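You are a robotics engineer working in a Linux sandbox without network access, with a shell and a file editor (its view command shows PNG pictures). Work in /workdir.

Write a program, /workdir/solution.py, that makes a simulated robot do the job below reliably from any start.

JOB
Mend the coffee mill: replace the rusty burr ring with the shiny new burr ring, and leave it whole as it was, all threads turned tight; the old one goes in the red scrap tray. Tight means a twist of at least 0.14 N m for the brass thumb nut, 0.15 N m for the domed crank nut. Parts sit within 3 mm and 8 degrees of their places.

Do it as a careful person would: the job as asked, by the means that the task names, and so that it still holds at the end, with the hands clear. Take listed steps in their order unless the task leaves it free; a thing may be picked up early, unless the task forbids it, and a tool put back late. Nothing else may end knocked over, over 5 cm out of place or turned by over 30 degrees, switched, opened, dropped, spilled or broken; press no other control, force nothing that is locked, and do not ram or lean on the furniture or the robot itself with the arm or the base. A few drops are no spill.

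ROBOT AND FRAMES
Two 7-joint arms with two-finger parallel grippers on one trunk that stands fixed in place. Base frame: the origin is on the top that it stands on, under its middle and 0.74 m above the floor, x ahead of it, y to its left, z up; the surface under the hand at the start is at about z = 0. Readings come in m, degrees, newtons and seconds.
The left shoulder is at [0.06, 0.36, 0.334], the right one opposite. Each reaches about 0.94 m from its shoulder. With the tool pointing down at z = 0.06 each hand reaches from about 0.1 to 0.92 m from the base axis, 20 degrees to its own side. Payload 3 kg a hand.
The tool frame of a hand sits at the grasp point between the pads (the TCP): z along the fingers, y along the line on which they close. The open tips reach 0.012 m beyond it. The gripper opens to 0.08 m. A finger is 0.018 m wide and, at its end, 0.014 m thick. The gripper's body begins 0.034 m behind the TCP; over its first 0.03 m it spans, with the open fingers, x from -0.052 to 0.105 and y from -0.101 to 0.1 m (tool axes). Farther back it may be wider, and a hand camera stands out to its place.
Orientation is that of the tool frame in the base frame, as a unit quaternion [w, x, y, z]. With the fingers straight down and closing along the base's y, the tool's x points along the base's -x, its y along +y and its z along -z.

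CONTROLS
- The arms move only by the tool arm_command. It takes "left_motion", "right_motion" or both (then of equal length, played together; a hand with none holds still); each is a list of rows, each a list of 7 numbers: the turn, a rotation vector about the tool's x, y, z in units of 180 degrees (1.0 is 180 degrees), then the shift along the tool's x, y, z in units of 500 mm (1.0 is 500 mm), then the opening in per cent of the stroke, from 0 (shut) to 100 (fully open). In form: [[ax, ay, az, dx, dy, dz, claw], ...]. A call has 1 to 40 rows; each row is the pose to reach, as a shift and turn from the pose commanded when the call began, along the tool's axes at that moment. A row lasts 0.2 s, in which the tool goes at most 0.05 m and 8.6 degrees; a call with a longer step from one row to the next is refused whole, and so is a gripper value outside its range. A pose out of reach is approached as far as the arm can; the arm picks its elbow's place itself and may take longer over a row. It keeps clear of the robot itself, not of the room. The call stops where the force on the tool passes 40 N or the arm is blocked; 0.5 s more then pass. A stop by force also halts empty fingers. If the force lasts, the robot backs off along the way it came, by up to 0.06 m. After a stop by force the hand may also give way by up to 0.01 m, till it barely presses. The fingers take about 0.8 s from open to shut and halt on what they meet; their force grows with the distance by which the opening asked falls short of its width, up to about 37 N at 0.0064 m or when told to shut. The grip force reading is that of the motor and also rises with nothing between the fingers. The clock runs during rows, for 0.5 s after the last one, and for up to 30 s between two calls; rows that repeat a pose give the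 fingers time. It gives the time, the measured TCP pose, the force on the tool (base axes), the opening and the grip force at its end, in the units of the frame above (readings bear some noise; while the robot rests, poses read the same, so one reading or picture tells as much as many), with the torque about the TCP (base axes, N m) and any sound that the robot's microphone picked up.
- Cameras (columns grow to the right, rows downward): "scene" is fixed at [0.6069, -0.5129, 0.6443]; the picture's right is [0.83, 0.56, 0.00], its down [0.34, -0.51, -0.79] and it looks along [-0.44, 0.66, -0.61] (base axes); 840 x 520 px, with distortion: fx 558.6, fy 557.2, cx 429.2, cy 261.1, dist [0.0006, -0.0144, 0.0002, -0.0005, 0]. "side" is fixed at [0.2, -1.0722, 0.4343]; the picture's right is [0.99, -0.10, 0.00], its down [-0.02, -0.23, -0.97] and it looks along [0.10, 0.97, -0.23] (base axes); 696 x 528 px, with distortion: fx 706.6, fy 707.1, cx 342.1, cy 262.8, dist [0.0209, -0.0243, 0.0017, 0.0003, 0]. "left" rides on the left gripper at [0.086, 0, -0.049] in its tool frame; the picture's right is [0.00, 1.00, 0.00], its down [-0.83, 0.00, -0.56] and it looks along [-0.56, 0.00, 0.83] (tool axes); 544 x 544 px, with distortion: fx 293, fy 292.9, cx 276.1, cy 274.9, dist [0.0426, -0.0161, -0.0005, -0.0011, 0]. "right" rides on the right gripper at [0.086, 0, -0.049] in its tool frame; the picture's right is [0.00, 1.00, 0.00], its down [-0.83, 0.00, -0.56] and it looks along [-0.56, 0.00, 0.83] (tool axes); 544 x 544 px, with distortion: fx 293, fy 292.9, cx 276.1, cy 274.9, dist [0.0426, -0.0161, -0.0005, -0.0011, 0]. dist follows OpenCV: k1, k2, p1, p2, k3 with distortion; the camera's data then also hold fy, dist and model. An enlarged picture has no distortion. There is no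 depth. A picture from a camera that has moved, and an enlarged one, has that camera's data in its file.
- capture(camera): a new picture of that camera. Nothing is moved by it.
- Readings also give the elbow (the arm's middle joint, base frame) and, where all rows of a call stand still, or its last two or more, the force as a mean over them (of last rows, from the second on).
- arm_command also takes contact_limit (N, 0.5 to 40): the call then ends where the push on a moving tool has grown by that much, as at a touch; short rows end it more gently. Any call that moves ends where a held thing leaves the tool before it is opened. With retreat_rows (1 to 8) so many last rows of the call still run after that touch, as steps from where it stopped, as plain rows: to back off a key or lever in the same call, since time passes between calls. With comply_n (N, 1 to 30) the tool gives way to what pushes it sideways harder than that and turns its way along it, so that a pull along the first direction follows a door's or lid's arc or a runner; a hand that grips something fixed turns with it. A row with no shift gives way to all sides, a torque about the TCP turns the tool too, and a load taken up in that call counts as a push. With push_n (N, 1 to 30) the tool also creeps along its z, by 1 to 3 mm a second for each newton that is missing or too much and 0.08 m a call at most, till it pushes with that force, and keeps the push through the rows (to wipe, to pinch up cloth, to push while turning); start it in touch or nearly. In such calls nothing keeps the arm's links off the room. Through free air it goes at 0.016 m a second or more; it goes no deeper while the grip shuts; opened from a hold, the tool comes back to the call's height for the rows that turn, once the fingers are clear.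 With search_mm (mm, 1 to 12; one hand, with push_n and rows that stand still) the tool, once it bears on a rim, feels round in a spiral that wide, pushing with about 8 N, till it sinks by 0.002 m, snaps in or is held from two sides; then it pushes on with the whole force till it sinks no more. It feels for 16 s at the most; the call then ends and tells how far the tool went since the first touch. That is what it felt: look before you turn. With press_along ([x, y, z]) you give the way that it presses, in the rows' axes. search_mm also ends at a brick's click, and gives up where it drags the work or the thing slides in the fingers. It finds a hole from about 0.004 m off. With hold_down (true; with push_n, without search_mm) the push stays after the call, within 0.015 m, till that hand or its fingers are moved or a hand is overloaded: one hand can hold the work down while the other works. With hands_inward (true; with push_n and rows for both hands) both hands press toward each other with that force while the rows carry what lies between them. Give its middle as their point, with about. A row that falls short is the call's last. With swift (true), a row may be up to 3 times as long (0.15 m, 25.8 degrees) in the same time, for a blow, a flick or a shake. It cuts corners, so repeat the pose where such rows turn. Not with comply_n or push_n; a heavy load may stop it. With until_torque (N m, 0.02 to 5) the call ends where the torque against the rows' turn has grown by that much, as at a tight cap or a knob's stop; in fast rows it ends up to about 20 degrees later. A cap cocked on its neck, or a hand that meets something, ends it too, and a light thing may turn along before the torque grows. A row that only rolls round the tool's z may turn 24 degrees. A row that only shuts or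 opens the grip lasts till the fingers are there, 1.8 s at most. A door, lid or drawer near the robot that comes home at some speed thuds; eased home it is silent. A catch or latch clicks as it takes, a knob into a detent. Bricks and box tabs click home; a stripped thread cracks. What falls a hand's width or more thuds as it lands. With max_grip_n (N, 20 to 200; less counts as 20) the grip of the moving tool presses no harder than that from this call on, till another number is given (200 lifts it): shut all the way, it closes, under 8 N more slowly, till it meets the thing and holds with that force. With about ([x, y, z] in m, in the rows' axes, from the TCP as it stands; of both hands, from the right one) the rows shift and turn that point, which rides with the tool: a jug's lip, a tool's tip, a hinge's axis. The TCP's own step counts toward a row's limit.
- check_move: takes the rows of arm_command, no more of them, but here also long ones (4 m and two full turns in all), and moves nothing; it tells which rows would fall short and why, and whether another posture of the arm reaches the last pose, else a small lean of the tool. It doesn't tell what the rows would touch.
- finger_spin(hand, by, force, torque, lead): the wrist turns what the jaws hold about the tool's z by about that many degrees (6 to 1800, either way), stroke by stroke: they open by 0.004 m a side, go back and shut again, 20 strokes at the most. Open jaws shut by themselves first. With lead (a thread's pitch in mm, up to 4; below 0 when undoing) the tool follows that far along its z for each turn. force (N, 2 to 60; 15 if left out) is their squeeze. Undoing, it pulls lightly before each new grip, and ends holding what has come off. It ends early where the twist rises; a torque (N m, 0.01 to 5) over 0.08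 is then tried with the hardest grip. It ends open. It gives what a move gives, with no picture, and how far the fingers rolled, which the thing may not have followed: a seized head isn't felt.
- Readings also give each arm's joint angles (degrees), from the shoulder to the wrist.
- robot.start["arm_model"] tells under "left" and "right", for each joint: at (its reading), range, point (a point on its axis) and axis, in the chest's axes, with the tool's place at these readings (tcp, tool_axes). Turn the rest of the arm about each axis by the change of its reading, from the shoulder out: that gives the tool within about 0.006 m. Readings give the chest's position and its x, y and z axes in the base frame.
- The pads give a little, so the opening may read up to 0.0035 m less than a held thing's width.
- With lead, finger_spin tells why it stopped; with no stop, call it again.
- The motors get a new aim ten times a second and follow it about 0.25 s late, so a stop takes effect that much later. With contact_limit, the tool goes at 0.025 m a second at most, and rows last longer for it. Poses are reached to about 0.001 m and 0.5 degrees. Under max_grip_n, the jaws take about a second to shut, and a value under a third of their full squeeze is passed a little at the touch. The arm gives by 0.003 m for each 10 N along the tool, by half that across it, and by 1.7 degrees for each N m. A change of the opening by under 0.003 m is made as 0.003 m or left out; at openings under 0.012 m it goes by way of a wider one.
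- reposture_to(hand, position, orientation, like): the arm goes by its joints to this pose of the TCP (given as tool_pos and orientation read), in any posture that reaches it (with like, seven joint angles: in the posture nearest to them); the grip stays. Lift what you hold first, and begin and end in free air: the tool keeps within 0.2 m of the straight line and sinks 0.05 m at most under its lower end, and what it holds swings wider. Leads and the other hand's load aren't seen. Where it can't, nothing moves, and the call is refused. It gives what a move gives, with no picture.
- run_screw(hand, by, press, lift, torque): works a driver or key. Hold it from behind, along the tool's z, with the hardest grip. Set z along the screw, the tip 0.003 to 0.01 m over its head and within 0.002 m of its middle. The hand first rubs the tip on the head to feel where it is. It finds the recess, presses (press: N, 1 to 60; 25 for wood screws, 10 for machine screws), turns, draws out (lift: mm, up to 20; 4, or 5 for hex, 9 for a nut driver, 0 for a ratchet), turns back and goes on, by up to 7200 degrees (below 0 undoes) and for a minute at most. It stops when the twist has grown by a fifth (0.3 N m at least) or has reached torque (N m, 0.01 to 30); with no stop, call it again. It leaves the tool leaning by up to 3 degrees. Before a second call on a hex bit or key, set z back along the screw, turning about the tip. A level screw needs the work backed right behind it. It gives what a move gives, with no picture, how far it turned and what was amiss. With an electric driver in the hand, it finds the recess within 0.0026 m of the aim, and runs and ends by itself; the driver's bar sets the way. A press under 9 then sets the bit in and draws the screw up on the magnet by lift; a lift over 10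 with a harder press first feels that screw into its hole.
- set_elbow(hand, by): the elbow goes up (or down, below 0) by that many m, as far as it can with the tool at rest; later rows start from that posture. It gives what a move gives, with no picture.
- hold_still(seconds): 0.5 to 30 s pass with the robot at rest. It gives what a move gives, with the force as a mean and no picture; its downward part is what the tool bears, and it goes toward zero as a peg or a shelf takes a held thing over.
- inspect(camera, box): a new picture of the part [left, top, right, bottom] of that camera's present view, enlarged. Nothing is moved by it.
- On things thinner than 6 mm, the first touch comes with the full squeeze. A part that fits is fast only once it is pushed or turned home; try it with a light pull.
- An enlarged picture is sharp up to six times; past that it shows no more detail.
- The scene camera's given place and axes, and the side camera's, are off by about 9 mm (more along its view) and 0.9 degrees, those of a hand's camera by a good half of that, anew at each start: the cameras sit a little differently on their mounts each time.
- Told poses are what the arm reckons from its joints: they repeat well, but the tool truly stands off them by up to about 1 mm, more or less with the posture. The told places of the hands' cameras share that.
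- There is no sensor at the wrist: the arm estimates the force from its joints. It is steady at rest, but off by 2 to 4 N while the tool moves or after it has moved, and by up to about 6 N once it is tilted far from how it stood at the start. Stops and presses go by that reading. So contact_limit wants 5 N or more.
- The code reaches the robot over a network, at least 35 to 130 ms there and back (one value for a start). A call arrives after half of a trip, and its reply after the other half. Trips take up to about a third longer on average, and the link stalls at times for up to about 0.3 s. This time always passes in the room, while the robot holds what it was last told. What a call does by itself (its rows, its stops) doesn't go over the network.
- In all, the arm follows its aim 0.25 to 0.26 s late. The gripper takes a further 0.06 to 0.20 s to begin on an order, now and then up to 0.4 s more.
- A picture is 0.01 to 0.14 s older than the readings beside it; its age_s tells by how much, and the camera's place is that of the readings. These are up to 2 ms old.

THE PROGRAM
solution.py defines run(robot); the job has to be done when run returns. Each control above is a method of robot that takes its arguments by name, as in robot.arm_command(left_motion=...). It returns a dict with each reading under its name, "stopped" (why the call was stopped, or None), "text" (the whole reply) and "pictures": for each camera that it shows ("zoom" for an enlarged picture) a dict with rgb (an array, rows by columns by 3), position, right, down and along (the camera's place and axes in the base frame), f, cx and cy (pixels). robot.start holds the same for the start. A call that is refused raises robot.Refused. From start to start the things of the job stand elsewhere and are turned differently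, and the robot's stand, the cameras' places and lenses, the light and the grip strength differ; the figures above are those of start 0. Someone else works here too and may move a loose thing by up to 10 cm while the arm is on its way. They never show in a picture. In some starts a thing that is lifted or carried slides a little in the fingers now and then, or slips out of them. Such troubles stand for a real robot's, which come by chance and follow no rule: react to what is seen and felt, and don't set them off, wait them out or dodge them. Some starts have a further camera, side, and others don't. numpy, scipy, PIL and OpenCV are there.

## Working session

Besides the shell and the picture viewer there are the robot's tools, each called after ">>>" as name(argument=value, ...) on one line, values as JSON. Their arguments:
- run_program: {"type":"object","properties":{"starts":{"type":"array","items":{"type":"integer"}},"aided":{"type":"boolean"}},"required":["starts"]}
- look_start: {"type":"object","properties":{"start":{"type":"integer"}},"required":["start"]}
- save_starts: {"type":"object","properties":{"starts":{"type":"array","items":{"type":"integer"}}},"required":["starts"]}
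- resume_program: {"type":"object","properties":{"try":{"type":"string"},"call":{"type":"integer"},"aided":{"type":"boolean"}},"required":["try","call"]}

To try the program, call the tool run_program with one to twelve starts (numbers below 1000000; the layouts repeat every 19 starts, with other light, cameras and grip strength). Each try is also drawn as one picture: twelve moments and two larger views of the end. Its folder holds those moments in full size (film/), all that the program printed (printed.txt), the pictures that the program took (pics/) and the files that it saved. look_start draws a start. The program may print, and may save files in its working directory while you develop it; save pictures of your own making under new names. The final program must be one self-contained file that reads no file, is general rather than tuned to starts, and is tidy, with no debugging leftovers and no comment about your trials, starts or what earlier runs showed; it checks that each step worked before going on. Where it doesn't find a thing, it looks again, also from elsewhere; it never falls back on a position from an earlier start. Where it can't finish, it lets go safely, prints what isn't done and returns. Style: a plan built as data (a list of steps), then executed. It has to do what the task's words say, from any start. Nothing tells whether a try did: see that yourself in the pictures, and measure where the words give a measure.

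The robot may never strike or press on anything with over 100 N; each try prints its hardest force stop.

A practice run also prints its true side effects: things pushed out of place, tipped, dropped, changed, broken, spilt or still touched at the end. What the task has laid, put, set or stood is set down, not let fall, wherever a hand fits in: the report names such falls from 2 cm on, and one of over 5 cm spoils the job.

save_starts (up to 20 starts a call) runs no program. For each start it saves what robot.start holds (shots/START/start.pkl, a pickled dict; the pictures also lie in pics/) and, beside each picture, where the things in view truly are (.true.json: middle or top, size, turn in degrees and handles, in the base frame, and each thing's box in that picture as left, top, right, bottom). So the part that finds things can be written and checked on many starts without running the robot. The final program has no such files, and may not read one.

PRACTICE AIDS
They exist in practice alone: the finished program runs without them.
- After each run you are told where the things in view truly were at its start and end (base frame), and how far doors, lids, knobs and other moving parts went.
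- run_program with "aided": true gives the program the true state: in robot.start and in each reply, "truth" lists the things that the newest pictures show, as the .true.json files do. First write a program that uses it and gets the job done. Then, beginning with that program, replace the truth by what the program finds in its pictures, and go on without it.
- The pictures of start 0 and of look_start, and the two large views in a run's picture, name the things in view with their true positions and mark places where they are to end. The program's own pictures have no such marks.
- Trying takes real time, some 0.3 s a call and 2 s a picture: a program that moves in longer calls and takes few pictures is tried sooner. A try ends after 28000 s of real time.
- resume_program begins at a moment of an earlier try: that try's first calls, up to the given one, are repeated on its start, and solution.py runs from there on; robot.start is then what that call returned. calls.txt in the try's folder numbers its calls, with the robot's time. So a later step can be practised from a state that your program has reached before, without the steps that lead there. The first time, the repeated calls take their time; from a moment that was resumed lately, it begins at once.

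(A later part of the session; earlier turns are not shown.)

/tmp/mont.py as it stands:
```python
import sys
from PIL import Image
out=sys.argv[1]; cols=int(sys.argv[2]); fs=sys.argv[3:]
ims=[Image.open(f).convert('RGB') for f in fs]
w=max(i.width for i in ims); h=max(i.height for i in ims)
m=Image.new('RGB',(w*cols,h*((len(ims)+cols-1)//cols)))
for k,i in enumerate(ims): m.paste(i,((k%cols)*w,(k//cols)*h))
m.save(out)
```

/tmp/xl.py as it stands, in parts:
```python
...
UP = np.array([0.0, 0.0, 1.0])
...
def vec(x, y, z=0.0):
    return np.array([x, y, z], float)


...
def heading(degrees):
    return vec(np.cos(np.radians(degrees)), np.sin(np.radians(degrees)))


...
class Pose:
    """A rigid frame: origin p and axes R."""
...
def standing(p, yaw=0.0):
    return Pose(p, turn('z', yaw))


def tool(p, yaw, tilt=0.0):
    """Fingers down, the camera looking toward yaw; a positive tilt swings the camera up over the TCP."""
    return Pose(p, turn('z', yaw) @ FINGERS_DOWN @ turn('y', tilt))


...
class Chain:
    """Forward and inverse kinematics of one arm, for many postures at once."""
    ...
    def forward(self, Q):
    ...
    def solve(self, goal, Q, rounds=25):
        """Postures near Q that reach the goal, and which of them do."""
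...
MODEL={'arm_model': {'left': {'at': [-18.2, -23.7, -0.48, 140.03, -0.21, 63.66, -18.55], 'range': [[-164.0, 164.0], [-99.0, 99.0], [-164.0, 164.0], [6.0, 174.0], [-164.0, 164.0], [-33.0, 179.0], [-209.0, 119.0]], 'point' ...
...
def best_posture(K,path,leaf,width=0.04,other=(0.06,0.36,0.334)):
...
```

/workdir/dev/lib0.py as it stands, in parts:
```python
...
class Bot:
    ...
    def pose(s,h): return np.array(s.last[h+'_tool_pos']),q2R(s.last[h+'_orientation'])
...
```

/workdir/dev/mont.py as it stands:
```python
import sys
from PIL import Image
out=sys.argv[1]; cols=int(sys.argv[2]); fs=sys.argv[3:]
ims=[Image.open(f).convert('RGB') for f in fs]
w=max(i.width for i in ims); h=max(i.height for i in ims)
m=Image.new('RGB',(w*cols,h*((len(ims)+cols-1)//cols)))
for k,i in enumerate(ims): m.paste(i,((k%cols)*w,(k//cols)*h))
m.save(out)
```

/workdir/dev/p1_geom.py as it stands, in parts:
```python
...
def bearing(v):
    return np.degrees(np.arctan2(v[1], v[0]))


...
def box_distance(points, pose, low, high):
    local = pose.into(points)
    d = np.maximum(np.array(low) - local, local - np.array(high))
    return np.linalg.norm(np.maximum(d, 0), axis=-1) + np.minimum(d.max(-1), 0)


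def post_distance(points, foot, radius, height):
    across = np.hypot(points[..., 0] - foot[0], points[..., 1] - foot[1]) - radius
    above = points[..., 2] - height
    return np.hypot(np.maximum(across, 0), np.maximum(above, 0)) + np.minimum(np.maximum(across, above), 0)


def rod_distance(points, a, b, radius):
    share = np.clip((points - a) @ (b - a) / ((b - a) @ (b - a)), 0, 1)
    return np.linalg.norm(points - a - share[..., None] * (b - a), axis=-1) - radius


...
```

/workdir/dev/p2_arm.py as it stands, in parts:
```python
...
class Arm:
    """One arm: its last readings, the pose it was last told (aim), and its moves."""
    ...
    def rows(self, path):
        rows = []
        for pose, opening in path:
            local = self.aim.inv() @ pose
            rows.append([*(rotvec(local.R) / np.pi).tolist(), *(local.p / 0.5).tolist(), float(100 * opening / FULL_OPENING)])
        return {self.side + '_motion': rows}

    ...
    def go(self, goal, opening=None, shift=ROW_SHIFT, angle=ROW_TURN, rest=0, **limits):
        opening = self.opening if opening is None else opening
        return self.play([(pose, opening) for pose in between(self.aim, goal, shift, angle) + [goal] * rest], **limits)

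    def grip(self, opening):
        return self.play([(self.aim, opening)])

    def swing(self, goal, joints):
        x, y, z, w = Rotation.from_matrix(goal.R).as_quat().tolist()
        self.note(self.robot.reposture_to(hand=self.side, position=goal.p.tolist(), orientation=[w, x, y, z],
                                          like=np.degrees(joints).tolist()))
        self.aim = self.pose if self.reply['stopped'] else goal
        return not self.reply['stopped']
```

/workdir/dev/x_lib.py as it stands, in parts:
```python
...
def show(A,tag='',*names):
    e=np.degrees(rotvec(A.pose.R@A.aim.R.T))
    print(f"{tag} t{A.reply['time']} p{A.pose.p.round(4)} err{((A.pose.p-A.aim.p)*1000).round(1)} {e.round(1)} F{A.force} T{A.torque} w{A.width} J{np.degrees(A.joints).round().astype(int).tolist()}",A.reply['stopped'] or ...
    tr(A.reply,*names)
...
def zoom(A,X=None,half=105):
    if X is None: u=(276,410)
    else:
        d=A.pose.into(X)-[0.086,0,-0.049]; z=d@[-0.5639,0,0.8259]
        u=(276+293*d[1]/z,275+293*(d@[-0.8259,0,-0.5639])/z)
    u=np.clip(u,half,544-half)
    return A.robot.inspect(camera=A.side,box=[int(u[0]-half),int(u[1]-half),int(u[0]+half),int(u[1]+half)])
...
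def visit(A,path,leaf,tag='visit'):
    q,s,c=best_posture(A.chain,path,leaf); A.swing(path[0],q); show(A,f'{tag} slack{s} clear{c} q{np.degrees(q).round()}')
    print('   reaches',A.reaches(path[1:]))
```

>>> resume_program(try="014_start3", call=109, aided=true)

```text
start 3: the program ran to its end; ended at 417 s after 53 calls; force stops 11, the hardest at 49 N; side effects: none; picture: runs/015_start3/film.png
truly, at the start (base frame, m): coffee mill box middle [0.275, 0.17, 0.087], turned -64.0 degrees; grounds drawer middle [0.26, 0.163, 0.031], turned -64.0 degrees; shiny new burr ring middle [0.262, -0.001, 0.011], turned 11.0 degrees; copper hopper middle [0.275, 0.17, 0.118], turned -19.0 degrees; mill crank middle [0.292, 0.134, 0.166], turned -64.0 degrees; brass thumb nut middle [0.339, 0.148, 0.103], turned -64.0 degrees; brass thumb nut middle [0.211, 0.192, 0.103], turned -64.0 degrees; domed crank nut middle [0.275, 0.17, 0.171], turned -64.0 degrees; rusty burr ring middle [0.275, 0.17, 0.093], turned -64.0 degrees; scrap top [0.176, -0.197, 0.004], turned -63.0 degrees; leaflet middle [0.49, 0.045, 0.133], turned -92.0 degrees
truly, at the end (base frame, m): coffee mill box middle [0.274, 0.171, 0.087], turned -64.0 degrees; grounds drawer middle [0.26, 0.164, 0.031], turned -64.0 degrees; shiny new burr ring middle [0.262, -0.001, 0.011], turned 11.0 degrees; copper hopper middle [0.45, -0.33, 0.028], turned -140.0 degrees; mill crank middle [0.195, -0.03, 0.019], turned -51.0 degrees; brass thumb nut middle [0.31, -0.19, 0.008], turned -137.0 degrees; brass thumb nut middle [0.171, 0.139, 0.008], turned -29.0 degrees; domed crank nut middle [0.321, -0.08, 0.01], turned 17.0 degrees; rusty burr ring middle [0.176, -0.197, 0.015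], turned 27.0 degrees; scrap top [0.176, -0.197, 0.004], turned -63.0 degrees; leaflet middle [0.491, 0.045, 0.133], turned -92.0 degrees; red scrap tray middle [0.176, -0.197, 0.011], turned -63.0 degrees
the measured one right 
   T coffee mill box [0.274, 0.171, 0.087] -64.0 0 [0.0, 0.174]
   T shiny new burr ring [0.262, -0.001, 0.011] 11.0 0 [0.0, 0.022]
z0.112 t401.2 p[0.2842 0.1621 0.1803] err[0. 0. 0.] [0. 0. 0.] F[ 0.4 -4.7  4. ] T[-0.11 -0.13 -0.27] w0.0001 J[62, 13, -1, 132, 86, 37, 51] stopped in row 19 (right hand): the force on the tool passed its limit at 41 N (the readings are from after the stop); the commanded pose is now the measured one right 
   T coffee mill box [0.274, 0.171, 0.087] -64.0 0 [0.0, 0.174]
   T shiny new burr ring [0.262, -0.001, 0.011] 11.0 0 [0.0, 0.022]
z0.109 t405.4 p[0.2845 0.1623 0.1802] err[0. 0. 0.] [0. 0. 0.] F[-1.2 -3.   3.1] T[-0.13 -0.28 -0.17] w0.0001 J[61, 13, 0, 132, 87, 38, 50] stopped in row 19 (right hand): the force on the tool passed its limit at 41 N (the readings are from after the stop); the commanded pose is now the measured one right 
   T coffee mill box [0.274, 0.171, 0.087] -64.0 0 [0.0, 0.174]
   T shiny new burr ring [0.262, -0.001, 0.011] 11.0 0 [0.0, 0.022]
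z0.106 t409.6 p[0.285  0.1624 0.18  ] err[0. 0. 0.] [0. 0. 0.] F[-1.3 -4.5  5.4] T[-0.09 -0.14 -0.33] w0.0001 J[61, 13, 0, 132, 88, 38, 49] stopped in row 19 (right hand): the force on the tool passed its limit at 43 N (the readings are from after the stop); the commanded pose is now the measured one right 
   T coffee mill box [0.274, 0.171, 0.087] -64.0 0 [0.0, 0.174]
   T shiny new burr ring [0.262, -0.001, 0.011] 11.0 0 [0.0, 0.022]
z0.104 t413.6 p[0.2858 0.1622 0.1797] err[0. 0. 0.] [0. 0. 0.] F[-1.3 -7.   6.5] T[ 0.02 -0.32 -0.43] w0.0001 J[60, 13, 0, 131, 88, 38, 48] stopped in row 18 (right hand): the force on the tool passed its limit at 41 N (the readings are from after the stop); the commanded pose is now the measured one right 
   T coffee mill box [0.274, 0.171, 0.087] -64.0 0 [0.0, 0.174]
   T shiny new burr ring [0.262, -0.001, 0.011] 11.0 0 [0.0, 0.022]
open t415.1 p[0.2856 0.1626 0.1795] err[-0.2  0.4 -0.2] [ 0.  -0.1 -0.1] F[-2.5 -3.7  3.8] T[-0.17 -0.38 -0.47] w0.0503 J[60, 13, 0, 131, 88, 38, 48]  right 
   T coffee mill box [0.274, 0.171, 0.087] -64.0 0 [0.0, 0.174]
   T shiny new burr ring [0.262, -0.001, 0.011] 11.0 0 [0.0, 0.022]
away t416.6 p[0.2759 0.166  0.2401] err[-1.2  0.4  0.1] [-0.  -0.2 -0.1] F[-2.4 -2.6  2.1] T[ 0.04 -0.28 -0.34] w0.0503 J[62, 5, 1, 133, 74, 36, 66]  right 
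   T coffee mill box [0.274, 0.171, 0.087] -64.0 0 [0.0, 0.174]
   T shiny new burr ring [0.262, -0.001, 0.011] 11.0 0 [0.0, 0.022]
```

```bash
cd /workdir; cut -c1-230 runs/015_start3/printed.txt | head -56; P=runs/015_start3/pics; ls $P/*.png | wc -l; python3 dev/mont.py /tmp/m.png 4 $(ls $P/*.png | head -12)
```

```text
visit slack41 clear85 q[ 66.   5.  -4. 133.  74.  36.  66.] t353.0 p[0.277  0.166  0.2399] err[-0.1  0.4 -0.1] [-0.  -0.  -0.1] F[-1.5 -1.7  4.7] T[-0.35 -0.25 -0.21] w0.0798 J[66, 5, -3, 133, 74, 36, 66]  
   reaches True
mid t355.8 p[0.2776 0.1657 0.1501] err[0.5 0.1 0.1] [ 0.   0.1 -0.1] F[ 0.6 -3.   2.4] T[-0.11 -0.1  -0.11] w0.0498 J[64, 17, -1, 130, 88, 35, 50]  right 
   T coffee mill box [0.274, 0.171, 0.087] -64.0 0 [0.0, 0.174]
down t358.1 p[0.2773 0.1658 0.1067] err[0.2 0.2 0.7] [ 0.   0.1 -0.1] F[ 0.5 -1.7  2.3] T[-0.22 -0.15 -0.16] w0.0498 J[66, 23, -3, 128, 94, 35, 44]  right 
   T coffee mill box [0.274, 0.171, 0.087] -64.0 0 [0.0, 0.174]
   T rusty burr ring [0.275, 0.171, 0.093] -64.0 0 [0.082, 0.104]
grip t359.6 p[0.2771 0.1656 0.106 ] err[-0. -0.  0.] [ 0.   0.1 -0.1] F[ 0.1 -1.5  2. ] T[-0.18 -0.14 -0.11] w0.0358 J[66, 23, -3, 128, 94, 35, 43]  right 
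   T coffee mill box [0.274, 0.171, 0.087] -64.0 0 [0.0, 0.174]
   T rusty burr ring [0.274, 0.171, 0.093] -64.0 0 [0.082, 0.104]
lift t361.6 p[0.2772 0.1653 0.12  ] err[ 0.1 -0.3  0. ] [-0.  -0.  -0.1] F[ 1.8 -2.8 -1.5] T[ 0.2   0.01 -0.29] w0.0358 J[66, 21, -3, 129, 92, 35, 46]  right 
   T coffee mill box [0.274, 0.171, 0.087] -64.0 0 [0.0, 0.174]
   T rusty burr ring [0.274, 0.171, 0.107] -64.0 0 [0.096, 0.118]
lift t364.0 p[0.2769 0.1654 0.2101] err[-0.2 -0.2  0.1] [-0.  -0.  -0.1] F[-1.3 -1.7  0.8] T[-0.22 -0.28 -0.37] w0.0358 J[66, 9, -3, 132, 79, 36, 61]  right 
   T coffee mill box [0.274, 0.171, 0.087] -64.0 0 [0.0, 0.174]
   T rusty burr ring [0.274, 0.171, 0.197] -64.0 0 [0.186, 0.208]
visit slack14 clear63 q[-16. -44.  59. 156.  30. 102. -16.] t368.5 p[ 0.1811 -0.1938  0.2399] err[-0.2  0.5 -0.1] [ 0.2 -0.  -0. ] F[1.7 0.7 0.2] T[-0.22  0.13 -0.24] w0.0358 J[-15, -43, 58, 156, 30, 102, -16]  
   reaches True
tray t372.4 p[ 0.1813 -0.1945  0.029 ] err[-0.  -0.2  0.5] [ 0.3  0.  -0.1] F[ 1.6 -1.7  0.7] T[-0.03  0.08 -0.15] w0.0358 J[-67, -35, 124, 156, 50, 67, -23]  right 
   T rusty burr ring [0.176, -0.197, 0.016] 27.0 0 [0.005, 0.027]
   T red scrap tray [0.176, -0.197, 0.011] -63.0 0 [0.0, 0.022]
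open t373.3 p[ 0.1813 -0.1946  0.029 ] err[-0.  -0.3  0.5] [ 0.3  0.  -0.1] F[ 1.6 -1.6  1.9] T[-0.02  0.08 -0.16] w0.0498 J[-67, -35, 124, 156, 50, 67, -23]  right 
   T rusty burr ring [0.176, -0.197, 0.015] 27.0 0 [0.004, 0.026]
   T red scrap tray [0.176, -0.197, 0.011] -63.0 0 [0.0, 0.022]
visit slack41 clear85 q[ 66.   5.  -4. 133.  74.  36.  66.] t378.9 p[0.2772 0.1654 0.24  ] err[ 0.1 -0.2  0. ] [-0.2 -0.   0.3] F[-0.1 -1.1  1.9] T[-0.32 -0.31 -0.05] w0.0498 J[66, 5, -4, 132, 74, 37, 66]  
   reaches True
visit slack46 clear23 q[ 52.   6.  -4. 126.  26.  87.  26.] t381.0 p[0.2685 0.0004 0.2404] err[0.6 0.3 0.4] [-0.1  0.1 -0. ] F[ 2.1 -2.8  1.8] T[-0.07  0.07 -0.53] w0.0498 J[56, 6, -8, 126, 26, 87, 26]  
   reaches True
down t383.7 p[ 2.687e-01 -1.000e-04  6.350e-02] err[0. 0. 0.] [0. 0. 0.] F[-1.  -2.6  2. ] T[ 0.01 -0.28 -0.28] w0.0498 J[50, 27, -1, 127, 30, 67, 16] stopped in row 4 (right hand): the force on the tool passed its limit at 40 N (
   T shiny new burr ring [0.262, -0.001, 0.011] 11.0 0 [0.0, 0.022]
grip t384.9 p[ 2.687e-01 -1.000e-04  6.340e-02] err[ 0.   0.  -0.1] [-0.1 -0.   0. ] F[-1.  -2.6  2. ] T[ 0.   -0.29 -0.27] w0.0 J[50, 27, -1, 127, 30, 67, 16]  right 
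   T shiny new burr ring [0.262, -0.001, 0.011] 11.0 0 [0.0, 0.022]
up t386.7 p[0.2683 0.     0.2406] err[ 0.4 -0.1  0.6] [0.1 0.  0.1] F[ 0.4 -2.   2. ] T[-0.03 -0.09 -0.32] w0.0 J[49, 6, -1, 126, 25, 87, 26]  right 
   T shiny new burr ring [0.262, -0.001, 0.011] 11.0 0 [0.0, 0.022]
visit slack41 clear85 q[ 66.   5.  -4. 133.  74.  36.  66.] t388.7 p[0.2768 0.1658 0.2396] err[-0.3  0.2 -0.4] [0.2 0.1 0. ] F[-1.8 -4.4  2.7] T[-0.16 -0.5  -0.35] w0.0 J[65, 5, -3, 133, 75, 36, 66]  
   reaches True
above t389.6 p[0.2776 0.1659 0.2054] err[0.5 0.3 0.4] [0.2 0.  0.2] F[-1.2 -0.8  2.8] T[-0.51 -0.22 -0.16] w0.0 J[65, 10, -2, 132, 80, 36, 59]  right 
   T coffee mill box [0.274, 0.171, 0.087] -64.0 0 [0.0, 0.174]
   T shiny new burr ring [0.262, -0.001, 0.011] 11.0 0 [0.0, 0.022]
on spindle t391.1 p[0.2798 0.1645 0.1844] err[0. 0. 0.] [0. 0. 0.] F[-0.5 -4.2  4.3] T[-0.13 -0.19 -0.29] w0.0 J[64, 12, -2, 132, 83, 36, 55] stopped in row 5 (right hand): the force on the tool passed its limit at 40 N (the readi
   T coffee mill box [0.274, 0.171, 0.087] -64.0 0 [0.0, 0.174]
   T shiny new burr ring [0.262, -0.001, 0.011] 11.0 0 [0.0, 0.022]
near t392.6 p[0.2814 0.1632 0.1828] err[0. 0. 0.] [0. 0. 0.] F[-0.6 -5.9  4.9] T[-0.09 -0.18 -0.27] w0.0001 J[64, 12, -1, 132, 84, 36, 54] stopped in row 4 (right hand): the force on the tool passed its limit at 40 N (the readings
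   T coffee mill box [0.274, 0.171, 0.087] -64.0 0 [0.0, 0.174]
   T shiny new burr ring [0.262, -0.001, 0.011] 11.0 0 [0.0, 0.022]
z0.116 t397.0 p[0.2837 0.162  0.1805] err[0. 0. 0.] [0. 0. 0.] F[-0.9 -5.4  4.9] T[-0.11 -0.12 -0.21] w0.0001 J[63, 13, -1, 132, 86, 37, 52] stopped in row 19 (right hand): the force on the tool passed its limit at 40 N (the readi
   T coffee mill box [0.274, 0.171, 0.087] -64.0 0 [0.0, 0.174]
   T shiny new burr ring [0.262, -0.001, 0.011] 11.0 0 [0.0, 0.022]
z0.112 t401.2 p[0.2842 0.1621 0.1803] err[0. 0. 0.] [0. 0. 0.] F[ 0.4 -4.7  4. ] T[-0.11 -0.13 -0.27] w0.0001 J[62, 13, -1, 132, 86, 37, 51] stopped in row 19 (right hand): the force on the tool passed its limit at 41 N (the readi
   T coffee mill box [0.274, 0.171, 0.087] -64.0 0 [0.0, 0.174]
   T shiny new burr ring [0.262, -0.001, 0.011] 11.0 0 [0.0, 0.022]
z0.109 t405.4 p[0.2845 0.1623 0.1802] err[0. 0. 0.] [0. 0. 0.] F[-1.2 -3.   3.1] T[-0.13 -0.28 -0.17] w0.0001 J[61, 13, 0, 132, 87, 38, 50] stopped in row 19 (right hand): the force on the tool passed its limit at 41 N (the readin
   T coffee mill box [0.274, 0.171, 0.087] -64.0 0 [0.0, 0.174]
   T shiny new burr ring [0.262, -0.001, 0.011] 11.0 0 [0.0, 0.022]
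z0.106 t409.6 p[0.285  0.1624 0.18  ] err[0. 0. 0.] [0. 0. 0.] F[-1.3 -4.5  5.4] T[-0.09 -0.14 -0.33] w0.0001 J[61, 13, 0, 132, 88, 38, 49] stopped in row 19 (right hand): the force on the tool passed its limit at 43 N (the readin
   T coffee mill box [0.274, 0.171, 0.087] -64.0 0 [0.0, 0.174]
17
```

View /tmp/m.png

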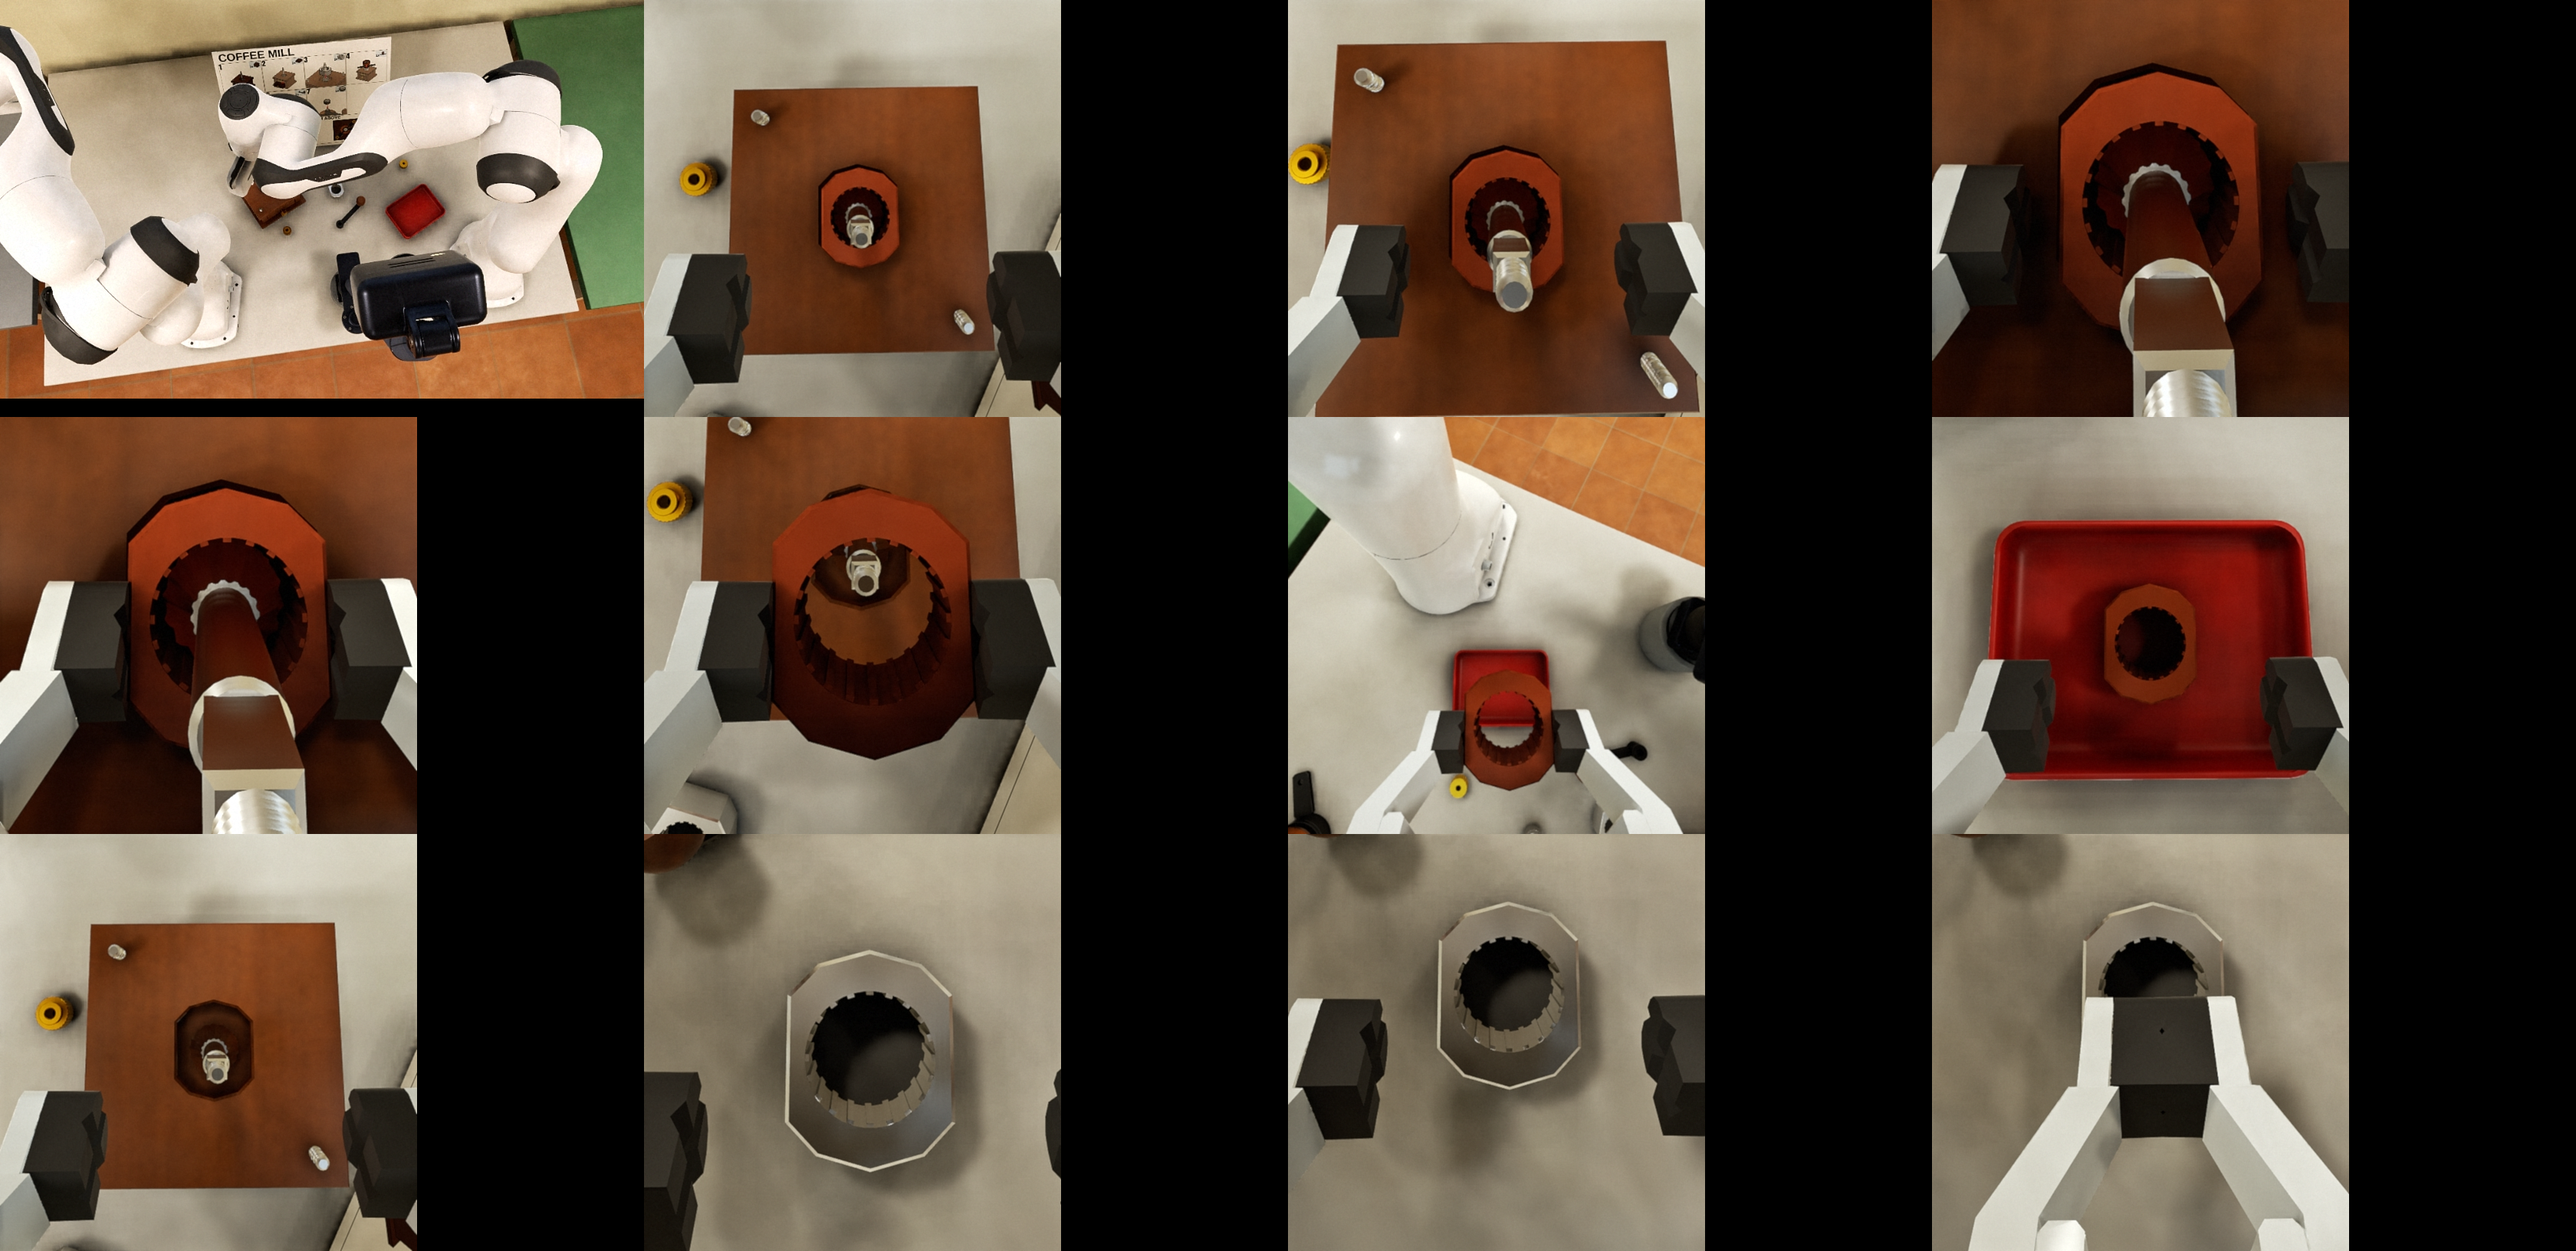

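```bash
cd /workdir; python3 - <<'EOF'
import sys; sys.path.insert(0,'/tmp')
from xl import *
K=Chain(MODEL,'right')
G=lambda c,y,z: tool(c+z*UP+0.006*heading(y),y,45)
def sim(q,path):
    Q=np.radians([q])
    for g in path: Q,ok=K.solve(g,Q,10)
    return np.degrees(Q[0]).round(), K.forward(Q)[2][0,3].round(3)
t=vec(0.176,-0.197)
print(sim([-15,-43,58,156,30,102,-16],[G(t,27,z) for z in np.linspace(0.24,0.028,20)]),[-67,-35,124,156,50,67,-23],K.forward(np.radians([[-15,-43,58,156,30,102,-16],[-67,-35,124,156,50,67,-23]]))[2][:,3].round(3))
c=vec(0.2745,0.171)
print(sim([66,5,-3,133,74,36,66],[G(c,-64,z) for z in np.linspace(0.24,0.106,20)]),[66,23,-3,128,94,35,44])
B=vec(0.2105,0.1925,0.12)
print(sim([57,23,17,122,-12,36,-30],[tool(B,y) for y in np.linspace(113,209,20)]),[42,26,33,122,-24,37,-118])
B=vec(0.338,0.15,0.12)
print(sim([67,24,-6,120,4,36,-54],[tool(B,y) for y in np.linspace(113,209,20)]),[50,24,12,120,-8,37,-142])
print(sim([34,-40,1,168,0,52,-26],[tool((0.31,-0.19,z),60) for z in np.linspace(0.25,0.02,20)]),[34,15,-1,169,-2,-5,-24])
EOF
```

```text
(array([-69., -34., 126., 156.,  48.,  65., -22.]), array([ 0.046, -0.134,  0.57 ])) [-67, -35, 124, 156, 50, 67, -23] [[-0.099 -0.245  0.595]
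 [ 0.037 -0.131  0.567]]
(array([ 64.,  23.,  -1., 128.,  93.,  35.,  43.]), array([ 0.148, -0.181,  0.593])) [66, 23, -3, 128, 94, 35, 44]
(array([  40.,   27.,   34.,  122.,  -25.,   38., -117.]), array([ 0.186, -0.191,  0.584])) [42, 26, 33, 122, -24, 37, -118]
(array([  50.,   24.,   11.,  121.,   -8.,   36., -142.]), array([ 0.177, -0.194,  0.59 ])) [50, 24, 12, 120, -8, 37, -142]
(array([ 34.,  16.,  -0., 169.,  -1.,  -5., -25.]), array([ 0.196, -0.268,  0.617])) [34, 15, -1, 169, -2, -5, -24]
```

```bash
cd /workdir; python3 - <<'EOF'
import sys; sys.path.insert(0,'/tmp')
from xl import *
K=Chain(MODEL,'right'); L=Chain(MODEL,'left'); leaf=standing(vec(0.49,0.045),-92)@Pose((0,-0.0965,0))
for p in [(0.34,-0.12,0.46),(0.34,0.18,0.46),(0.36,-0.1,0.45)]:
  for y in (0,20):
    r=best_posture(K,[tool(p,y,22)],leaf); print(p,y,r and (np.degrees(r[0]).round(),r[1:]))
for q in ([-125,0,0,120,0,60,-45],[-125,10,0,110,0,60,-45]):
    p,R,P,A=L.forward(np.radians([q])); print(p,Pose(p[0],R[0]).R.round(2),P[0].round(2),A[0,1])
EOF
```

```text
(0.34, -0.12, 0.46) 0 (array([ 32., -23.,   1., 122.,  12., 100.,  33.]), (52, 247))
(0.34, -0.12, 0.46) 20 (array([ 38., -20.,  -1., 119.,   6., 102.,  17.]), (55, 256))
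(0.34, 0.18, 0.46) 0 (array([53., 17.,  4., 76., 17., 98., 58.]), (61, 210))
(0.34, 0.18, 0.46) 20 (array([ 59.,  23.,  -2.,  67.,  14., 108.,  39.]), (61, 194))
(0.36, -0.1, 0.45) 0 (array([ 36., -18.,  -1., 119.,  12.,  97.,  34.]), (55, 242))
(0.36, -0.1, 0.45) 20 (array([ 37., -15.,  -0., 116.,   6., 101.,  17.]), (58, 246))
[[-0.25201355  0.80635906  0.32259892]] [[-0.17 -0.98 -0.  ]
 [-0.98  0.17  0.  ]
 [-0.    0.   -1.  ]] [[ 0.06  0.36  0.33]
 [ 0.06  0.36  0.33]
 [ 0.06  0.36  0.65]
 [ 0.01  0.43  0.65]
 [-0.2   0.73  0.53]
 [-0.2   0.73  0.53]
 [-0.25  0.81  0.42]] [-0.81917608 -0.57354211  0.        ]
[[-0.28275857  0.85028448  0.30346948]] [[-0.17 -0.98  0.  ]
 [-0.98  0.17  0.  ]
 [-0.   -0.   -1.  ]] [[ 0.06  0.36  0.33]
 [ 0.06  0.36  0.33]
 [ 0.03  0.41  0.65]
 [-0.02  0.47  0.63]
 [-0.23  0.78  0.51]
 [-0.23  0.78  0.51]
 [-0.28  0.85  0.4 ]] [-0.81917608 -0.57354211  0.        ]
```

```bash
cd /workdir; cat dev/p1_geom.py dev/p2_arm.py dev/x_lib.py > solution.py; cat >> solution.py <<'EOF'
import pickle
def pedestal_distance(points, shoulder):
    foot = Pose(shoulder * [1, 1, 0])
    ax=heading(35)*0.075
    top=rod_distance(points,shoulder-ax,shoulder+ax,0.06) if shoulder[1]>0 else np.linalg.norm(points - shoulder, axis=-1) - 0.105
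    return np.minimum.reduce([post_distance(points, shoulder, 0.062, 0.4), post_distance(points, shoulder, 0.08, 0.1),
                              box_distance(points, foot, (-0.16, -0.095, 0), (0.0, 0.095, 0.08)),top])
def run(robot):
    A=Arm(robot,'right'); L=Arm(robot,'left'); T={}; V=[]
    def seen(r):
        for x in r['truth']: T[x['name']]=x
    def keep(tag,r):
        seen(r); p=list(r['pictures'].values())[0]; V.append(dict(tag=tag,pic=p,tool=(A.pose.p,A.pose.R),width=A.width,truth=r['truth']))
    seen(robot.start)
    far=standing(vec(2,0),-90)
    g=tool(L.chain.shoulder*[1,1,0]+0.38*heading(125)+0.42*UP,125)
    Q,ok=L.chain.solve(g,np.radians([[-125,-20,0,140,0,70,0]]),40); L.swing(g,Q[0]); show(L,'left')
    for p in [(0.35,-0.12,0.46),(0.35,0.18,0.46)]:
        g=tool(p,10,22); A.swing(g,best_posture(A.chain,[g],far)[0]); show(A,'survey'); keep('survey',robot.capture(camera='right'))
        keep('surveyzoom',robot.inspect(camera='right',box=[126,40,426,340]))
    l=T['leaflet']; leaf=standing(vec(*l['centre'][:2]),l['yaw'])@Pose((0,-0.0965,0))
    b=T['coffee mill box']; c=vec(*b['centre'][:2]); y=b['yaw']; az=bearing(c-A.chain.shoulder)
    ys=[az-50,az+30,az+110]
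    visit(A,[tool(c+0.25*UP,a) for a in ys],leaf); A.grip(0.04)
    for a in ys:
        A.go(tool(c+0.25*UP,a),angle=23.9); show(A,'cal'); keep('cal',zoom(A,c+0.14*UP,150))
    def oracle(tag,path):
        r=best_posture(A.chain,path,leaf)
        if r is None or r[1]<1: print(tag,'model: none'); return
        try: A.swing(path[0],r[0])
        except robot.Refused as e: print(tag,r[1:],'REFUSED',str(e)[:200]); return
        t=robot.check_move(**A.rows([(p,0.04) for p in path[1:]]))['text']; print(tag,'model',r[1:],np.degrees(r[0]).round(),'dq',np.abs(np.degrees(A.joints-r[0])).max().round(),A.reply['stopped'],t[:330].replace('\n',' '))
        keep(tag,zoom(A,path[-1].p,130))
    for b_ in (0,180):
        n=c+0.068*heading(y+45+b_)
        oracle(f'nut{b_}',[tool(n+z*UP,y+225+d) for z,d in ((0.25,0),(0.18,0),(0.115,0),(0.115,-24),(0.115,-48),(0.115,0),(0.115,24),(0.115,48),(0.14,48))])
    for a in (0,180):
        oracle(f'ring{a}',[tool(c+z*UP+0.006*heading(y+a),y+a,45) for z in (0.25,0.2,0.15,0.106)])
    r=T['shiny new burr ring']; n=vec(*r['centre'][:2]); g=tool(n+0.25*UP,bearing(n-A.chain.shoulder)); 
    try:
        q=best_posture(A.chain,[g],leaf); A.swing(g,q[0]); keep('newring',zoom(A,n,70))
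    except Exception as e: print('newring',repr(e)[:200])
    pickle.dump(V,open('views.pkl','wb'))
EOF
```

```text
(no output)
```

>>> run_program(starts=[10,11,12,15], aided=true)

```text
start 10: the program crashed; ended at 11 s after 9 calls; force stops 0; side effects: none; picture: runs/016_start10/film.png
truly, at the start (base frame, m): coffee mill box middle [0.136, 0.149, 0.087], turned -107.0 degrees; grounds drawer middle [0.121, 0.154, 0.031], turned -107.0 degrees; shiny new burr ring middle [0.194, -0.026, 0.011], turned 159.0 degrees; copper hopper middle [0.136, 0.149, 0.118], turned -62.0 degrees; mill crank middle [0.125, 0.11, 0.166], turned -107.0 degrees; brass thumb nut middle [0.169, 0.09, 0.103], turned -107.0 degrees; brass thumb nut middle [0.104, 0.209, 0.103], turned -107.0 degrees; domed crank nut middle [0.136, 0.149, 0.171], turned -107.0 degrees; rusty burr ring middle [0.136, 0.149, 0.093], turned -107.0 degrees; scrap top [0.382, 0.053, 0.004], turned -77.0 degrees; leaflet middle [0.598, 0.022, 0.133], turned -83.0 degrees; red scrap tray middle [0.382, 0.053, 0.011], turned -77.0 degrees
truly, at the end (base frame, m): coffee mill box middle [0.136, 0.149, 0.087], turned -107.0 degrees; grounds drawer middle [0.121, 0.154, 0.031], turned -107.0 degrees; shiny new burr ring middle [0.194, -0.026, 0.011], turned 159.0 degrees; copper hopper middle [0.136, 0.149, 0.118], turned -62.0 degrees; mill crank middle [0.125, 0.11, 0.166], turned -107.0 degrees; brass thumb nut middle [0.169, 0.09, 0.103], turned -107.0 degrees; brass thumb nut middle [0.104, 0.209, 0.103], turned -107.0 degrees; domed crank nut middle [0.136, 0.149, 0.171], turned -107.0 degrees; rusty burr ring middle [0.136, 0.149, 0.093], turned -107.0 degrees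; scrap top [0.382, 0.053, 0.004], turned -77.0 degrees; red scrap tray middle [0.382, 0.053, 0.011], turned -77.0 degrees
left t3.5 p[-0.1589  0.6713  0.4196] err[-0.8 -0.  -0.4] [ 0.2 -0.2  0.2] F[-0.4 -0.5 -0.2] T[0.1  0.04 0.01] w0.0801 J[-121, -32, -3, 137, -2, 75, 2]  
survey t4.9 p[ 0.3492 -0.1205  0.4605] err[-0.8 -0.5  0.5] [ 0.4 -0.1  0.1] F[-0.5  0.1 -0.2] T[ 0.18 -0.14 -0.05] w0.0801 J[34, -20, 0, 119, 9, 101, 24]  
survey t7.3 p[0.3498 0.1805 0.4605] err[-0.2  0.5  0.5] [-0.1 -0.1  0.2] F[-0.7 -1.3 -0.2] T[ 0.09 -0.32  0.09] w0.0801 J[56, 22, 0, 69, 16, 104, 48]  
visit slack43 clear54 q[ 80.   0.   1. 131.  -0.  49.  50.] t10.6 p[0.1357 0.1488 0.2504] err[-0.3 -0.2  0.4] [-0.1  0.2 -0.2] F[ 0.6 -1.5  0.2] T[ 0.23  0.07 -0.14] w0.0801 J[73, 0, 8, 131, 0, 49, 50]  
Traceback (most recent call last):
  File "solution.py", line 350, in run
    visit(A,[tool(c+0.25*UP,a) for a in ys],leaf); A.grip(0.04)
    ~~~~~^^^^^^^^^^^^^^^^^^^^^^^^^^^^^^^^^^^^^^^^
  File "solution.py", line 326, in visit
    print('   reaches',A.reaches(path[1:]))
                       ~~~~~~~~~^^^^^^^^^^
  File "solution.py", line 257, in reaches
    return 'fall short' not in self.robot.check_move(**self.rows([(pose, self.opening) for pose in poses]))['text']
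                               ~~~~~~~~~~~~~~~~~~~~~^^^^^^^^^^^^^^^^^^^^^^^^^^^^^^^^^^^^^^^^^^^^^^^^^^^^^^^
Refused: 100.125 is not a number from 0 to 100

start 11: the program crashed; ended at 9 s after 8 calls; force stops 0; side effects: none; picture: runs/016_start11/film.png
truly, at the start (base frame, m): coffee mill box middle [0.272, 0.345, 0.087], turned -133.0 degrees; grounds drawer middle [0.26, 0.356, 0.031], turned -133.0 degrees; shiny new burr ring middle [0.381, 0.139, 0.011], turned 0.0 degrees; copper hopper middle [0.272, 0.345, 0.118], turned -88.0 degrees; mill crank middle [0.244, 0.315, 0.166], turned -133.0 degrees; brass thumb nut middle [0.274, 0.277, 0.103], turned -133.0 degrees; brass thumb nut middle [0.269, 0.413, 0.103], turned -133.0 degrees; domed crank nut middle [0.272, 0.345, 0.171], turned -133.0 degrees; rusty burr ring middle [0.272, 0.345, 0.093], turned -133.0 degrees; scrap top [0.168, 0.023, 0.004], turned -121.0 degrees; leaflet middle [0.562, 0.236, 0.133], turned -94.0 degrees
truly, at the end (base frame, m): coffee mill box middle [0.272, 0.345, 0.087], turned -133.0 degrees; grounds drawer middle [0.26, 0.356, 0.031], turned -133.0 degrees; shiny new burr ring middle [0.381, 0.139, 0.011], turned 0.0 degrees; copper hopper middle [0.272, 0.345, 0.118], turned -88.0 degrees; mill crank middle [0.244, 0.315, 0.166], turned -133.0 degrees; brass thumb nut middle [0.274, 0.277, 0.103], turned -133.0 degrees; brass thumb nut middle [0.269, 0.413, 0.103], turned -133.0 degrees; domed crank nut middle [0.272, 0.345, 0.171], turned -133.0 degrees; rusty burr ring middle [0.272, 0.345, 0.093], turned -133.0 degrees; scrap top [0.168, 0.023, 0.004], turned -121.0 degrees; leaflet middle [0.562, 0.236, 0.133], turned -94.0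 degrees
left t3.7 p[-0.1583  0.6705  0.4198] err[-0.4 -0.6 -0.2] [ 0.3 -0.   0.1] F[ 3.8 -0.9  1. ] T[ 0.11  0.58 -0.06] w0.08 J[-121, -33, -3, 138, -2, 75, 2]  
survey t5.8 p[ 0.3496 -0.1202  0.4605] err[-0.4 -0.2  0.5] [ 0.2 -0.2 -0.1] F[-1.  -0.4  0.9] T[ 0.22 -0.06 -0.08] w0.08 J[34, -20, 1, 119, 9, 101, 24]  
survey t8.2 p[0.3496 0.1802 0.4595] err[-0.4  0.2 -0.5] [-0.1 -0.  -0.1] F[ 0.4 -1.7  0.6] T[ 0.23  0.12 -0.03] w0.08 J[55, 22, 1, 69, 16, 104, 48]  
Traceback (most recent call last):
  File "solution.py", line 350, in run
    visit(A,[tool(c+0.25*UP,a) for a in ys],leaf); A.grip(0.04)
    ~~~~~^^^^^^^^^^^^^^^^^^^^^^^^^^^^^^^^^^^^^^^^
  File "solution.py", line 325, in visit
    q,s,c=best_posture(A.chain,path,leaf); A.swing(path[0],q); show(A,f'{tag} slack{s} clear{c} q{np.degrees(q).round()}')
                                           ~~~~~~~^^^^^^^^^^^
  File "solution.py", line 279, in swing
    self.note(self.robot.reposture_to(hand=self.side, position=goal.p.tolist(), orientation=[w, x, y, z],
              ~~~~~~~~~~~~~~~~~~~~~~~^^^^^^^^^^^^^^^^^^^^^^^^^^^^^^^^^^^^^^^^^^^^^^^^^^^^^^^^^^^^^^^^^^^^
Refused: it found no way there; nothing moved

start 12: the program crashed; ended at 8 s after 8 calls; force stops 0; side effects: none; picture: runs/016_start12/film.png
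truly, at the start (base frame, m): coffee mill box middle [0.178, 0.181, 0.087], turned -112.0 degrees; grounds drawer middle [0.163, 0.187, 0.031], turned -112.0 degrees; shiny new burr ring middle [0.316, -0.047, 0.011], turned -126.0 degrees; copper hopper middle [0.178, 0.181, 0.118], turned -67.0 degrees; mill crank middle [0.162, 0.143, 0.166], turned -112.0 degrees; brass thumb nut middle [0.204, 0.118, 0.103], turned -112.0 degrees; brass thumb nut middle [0.151, 0.243, 0.103], turned -112.0 degrees; domed crank nut middle [0.178, 0.181, 0.171], turned -112.0 degrees; rusty burr ring middle [0.178, 0.181, 0.093], turned -112.0 degrees; scrap top [0.062, -0.169, 0.004], turned 40.0 degrees; leaflet middle [0.517, -0.033, 0.133], turned -79.0 degrees
truly, at the end (base frame, m): coffee mill box middle [0.178, 0.181, 0.087], turned -112.0 degrees; grounds drawer middle [0.163, 0.187, 0.031], turned -112.0 degrees; shiny new burr ring middle [0.316, -0.047, 0.011], turned -126.0 degrees; copper hopper middle [0.178, 0.181, 0.118], turned -67.0 degrees; mill crank middle [0.162, 0.143, 0.166], turned -112.0 degrees; brass thumb nut middle [0.204, 0.118, 0.103], turned -112.0 degrees; brass thumb nut middle [0.151, 0.243, 0.103], turned -112.0 degrees; domed crank nut middle [0.178, 0.181, 0.171], turned -112.0 degrees; rusty burr ring middle [0.178, 0.181, 0.093], turned -112.0 degrees; scrap top [0.062, -0.169, 0.004], turned 40.0 degrees
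left t3.6 p[-0.1586  0.6714  0.4199] err[-0.5  0.2 -0.1] [-0.1  0.1 -0. ] F[ 0.2 -1.4  0.1] T[ 0.33 -0.01 -0.06] w0.0799 J[-121, -32, -3, 137, -2, 75, 2]  
survey t5.1 p[ 0.3496 -0.1201  0.4601] err[-0.4 -0.1  0.1] [ 0.2 -0.2 -0.1] F[-1.9 -0.8 -0.7] T[ 0.06 -0.11 -0.02] w0.0799 J[35, -20, 0, 119, 9, 101, 25]  
survey t7.4 p[0.3499 0.1799 0.4601] err[-0.1 -0.1  0.1] [ 0.1 -0.1 -0.1] F[-1.4 -0.7 -0.6] T[-0.04 -0.15  0.1 ] w0.0799 J[57, 22, -1, 69, 16, 104, 48]  
Traceback (most recent call last):
  File "solution.py", line 350, in run
    visit(A,[tool(c+0.25*UP,a) for a in ys],leaf); A.grip(0.04)
    ~~~~~^^^^^^^^^^^^^^^^^^^^^^^^^^^^^^^^^^^^^^^^
  File "solution.py", line 325, in visit
    q,s,c=best_posture(A.chain,path,leaf); A.swing(path[0],q); show(A,f'{tag} slack{s} clear{c} q{np.degrees(q).round()}')
                                           ~~~~~~~^^^^^^^^^^^
  File "solution.py", line 279, in swing
    self.note(self.robot.reposture_to(hand=self.side, position=goal.p.tolist(), orientation=[w, x, y, z],
              ~~~~~~~~~~~~~~~~~~~~~~~^^^^^^^^^^^^^^^^^^^^^^^^^^^^^^^^^^^^^^^^^^^^^^^^^^^^^^^^^^^^^^^^^^^^
Refused: it found no way there; nothing moved

start 15: the program crashed; ended at 8 s after 8 calls; force stops 0; side effects: none; picture: runs/016_start15/film.png
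truly, at the start (base frame, m): coffee mill box middle [0.164, 0.184, 0.087], turned -132.0 degrees; grounds drawer middle [0.152, 0.194, 0.031], turned -132.0 degrees; shiny new burr ring middle [0.434, 0.063, 0.011], turned 36.0 degrees; copper hopper middle [0.164, 0.184, 0.118], turned -87.0 degrees; mill crank middle [0.137, 0.154, 0.166], turned -132.0 degrees; brass thumb nut middle [0.168, 0.116, 0.103], turned -132.0 degrees; brass thumb nut middle [0.16, 0.252, 0.103], turned -132.0 degrees; domed crank nut middle [0.164, 0.184, 0.171], turned -132.0 degrees; scrap top [0.208, -0.179, 0.004], turned 84.0 degrees; leaflet middle [0.601, -0.009, 0.133], turned -86.0 degrees
truly, at the end (base frame, m): coffee mill box middle [0.164, 0.184, 0.087], turned -132.0 degrees; grounds drawer middle [0.152, 0.194, 0.031], turned -132.0 degrees; shiny new burr ring middle [0.434, 0.063, 0.011], turned 36.0 degrees; copper hopper middle [0.164, 0.184, 0.118], turned -87.0 degrees; mill crank middle [0.137, 0.154, 0.166], turned -132.0 degrees; brass thumb nut middle [0.168, 0.116, 0.103], turned -132.0 degrees; brass thumb nut middle [0.16, 0.252, 0.103], turned -132.0 degrees; domed crank nut middle [0.164, 0.184, 0.171], turned -132.0 degrees; rusty burr ring middle [0.164, 0.184, 0.093], turned -132.0 degrees; scrap top [0.208, -0.179, 0.004], turned 84.0 degrees
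left t3.5 p[-0.1585  0.6712  0.4203] err[-0.3 -0.1  0.3] [ 0.1 -0.1  0.2] F[-0.3  1.7 -1.1] T[-0.1   0.04 -0.13] w0.08 J[-122, -32, -3, 137, -2, 75, 2]  
survey t5.0 p[ 0.3497 -0.1201  0.4599] err[-0.3 -0.1 -0.1] [ 0.3 -0.1 -0. ] F[ 1.  -1.   1.9] T[0.07 0.05 0.03] w0.08 J[35, -20, 0, 119, 9, 101, 24]  
survey t7.6 p[0.35   0.1806 0.46  ] err[0.  0.6 0. ] [ 0.1 -0.1 -0.1] F[ 0.3 -2.2  2. ] T[ 0.23 -0.2  -0.16] w0.08 J[55, 22, 1, 69, 16, 104, 48]  
Traceback (most recent call last):
  File "solution.py", line 350, in run
    visit(A,[tool(c+0.25*UP,a) for a in ys],leaf); A.grip(0.04)
    ~~~~~^^^^^^^^^^^^^^^^^^^^^^^^^^^^^^^^^^^^^^^^
  File "solution.py", line 325, in visit
    q,s,c=best_posture(A.chain,path,leaf); A.swing(path[0],q); show(A,f'{tag} slack{s} clear{c} q{np.degrees(q).round()}')
                                           ~~~~~~~^^^^^^^^^^^
  File "solution.py", line 279, in swing
    self.note(self.robot.reposture_to(hand=self.side, position=goal.p.tolist(), orientation=[w, x, y, z],
              ~~~~~~~~~~~~~~~~~~~~~~~^^^^^^^^^^^^^^^^^^^^^^^^^^^^^^^^^^^^^^^^^^^^^^^^^^^^^^^^^^^^^^^^^^^^
Refused: it found no way there; nothing moved
```

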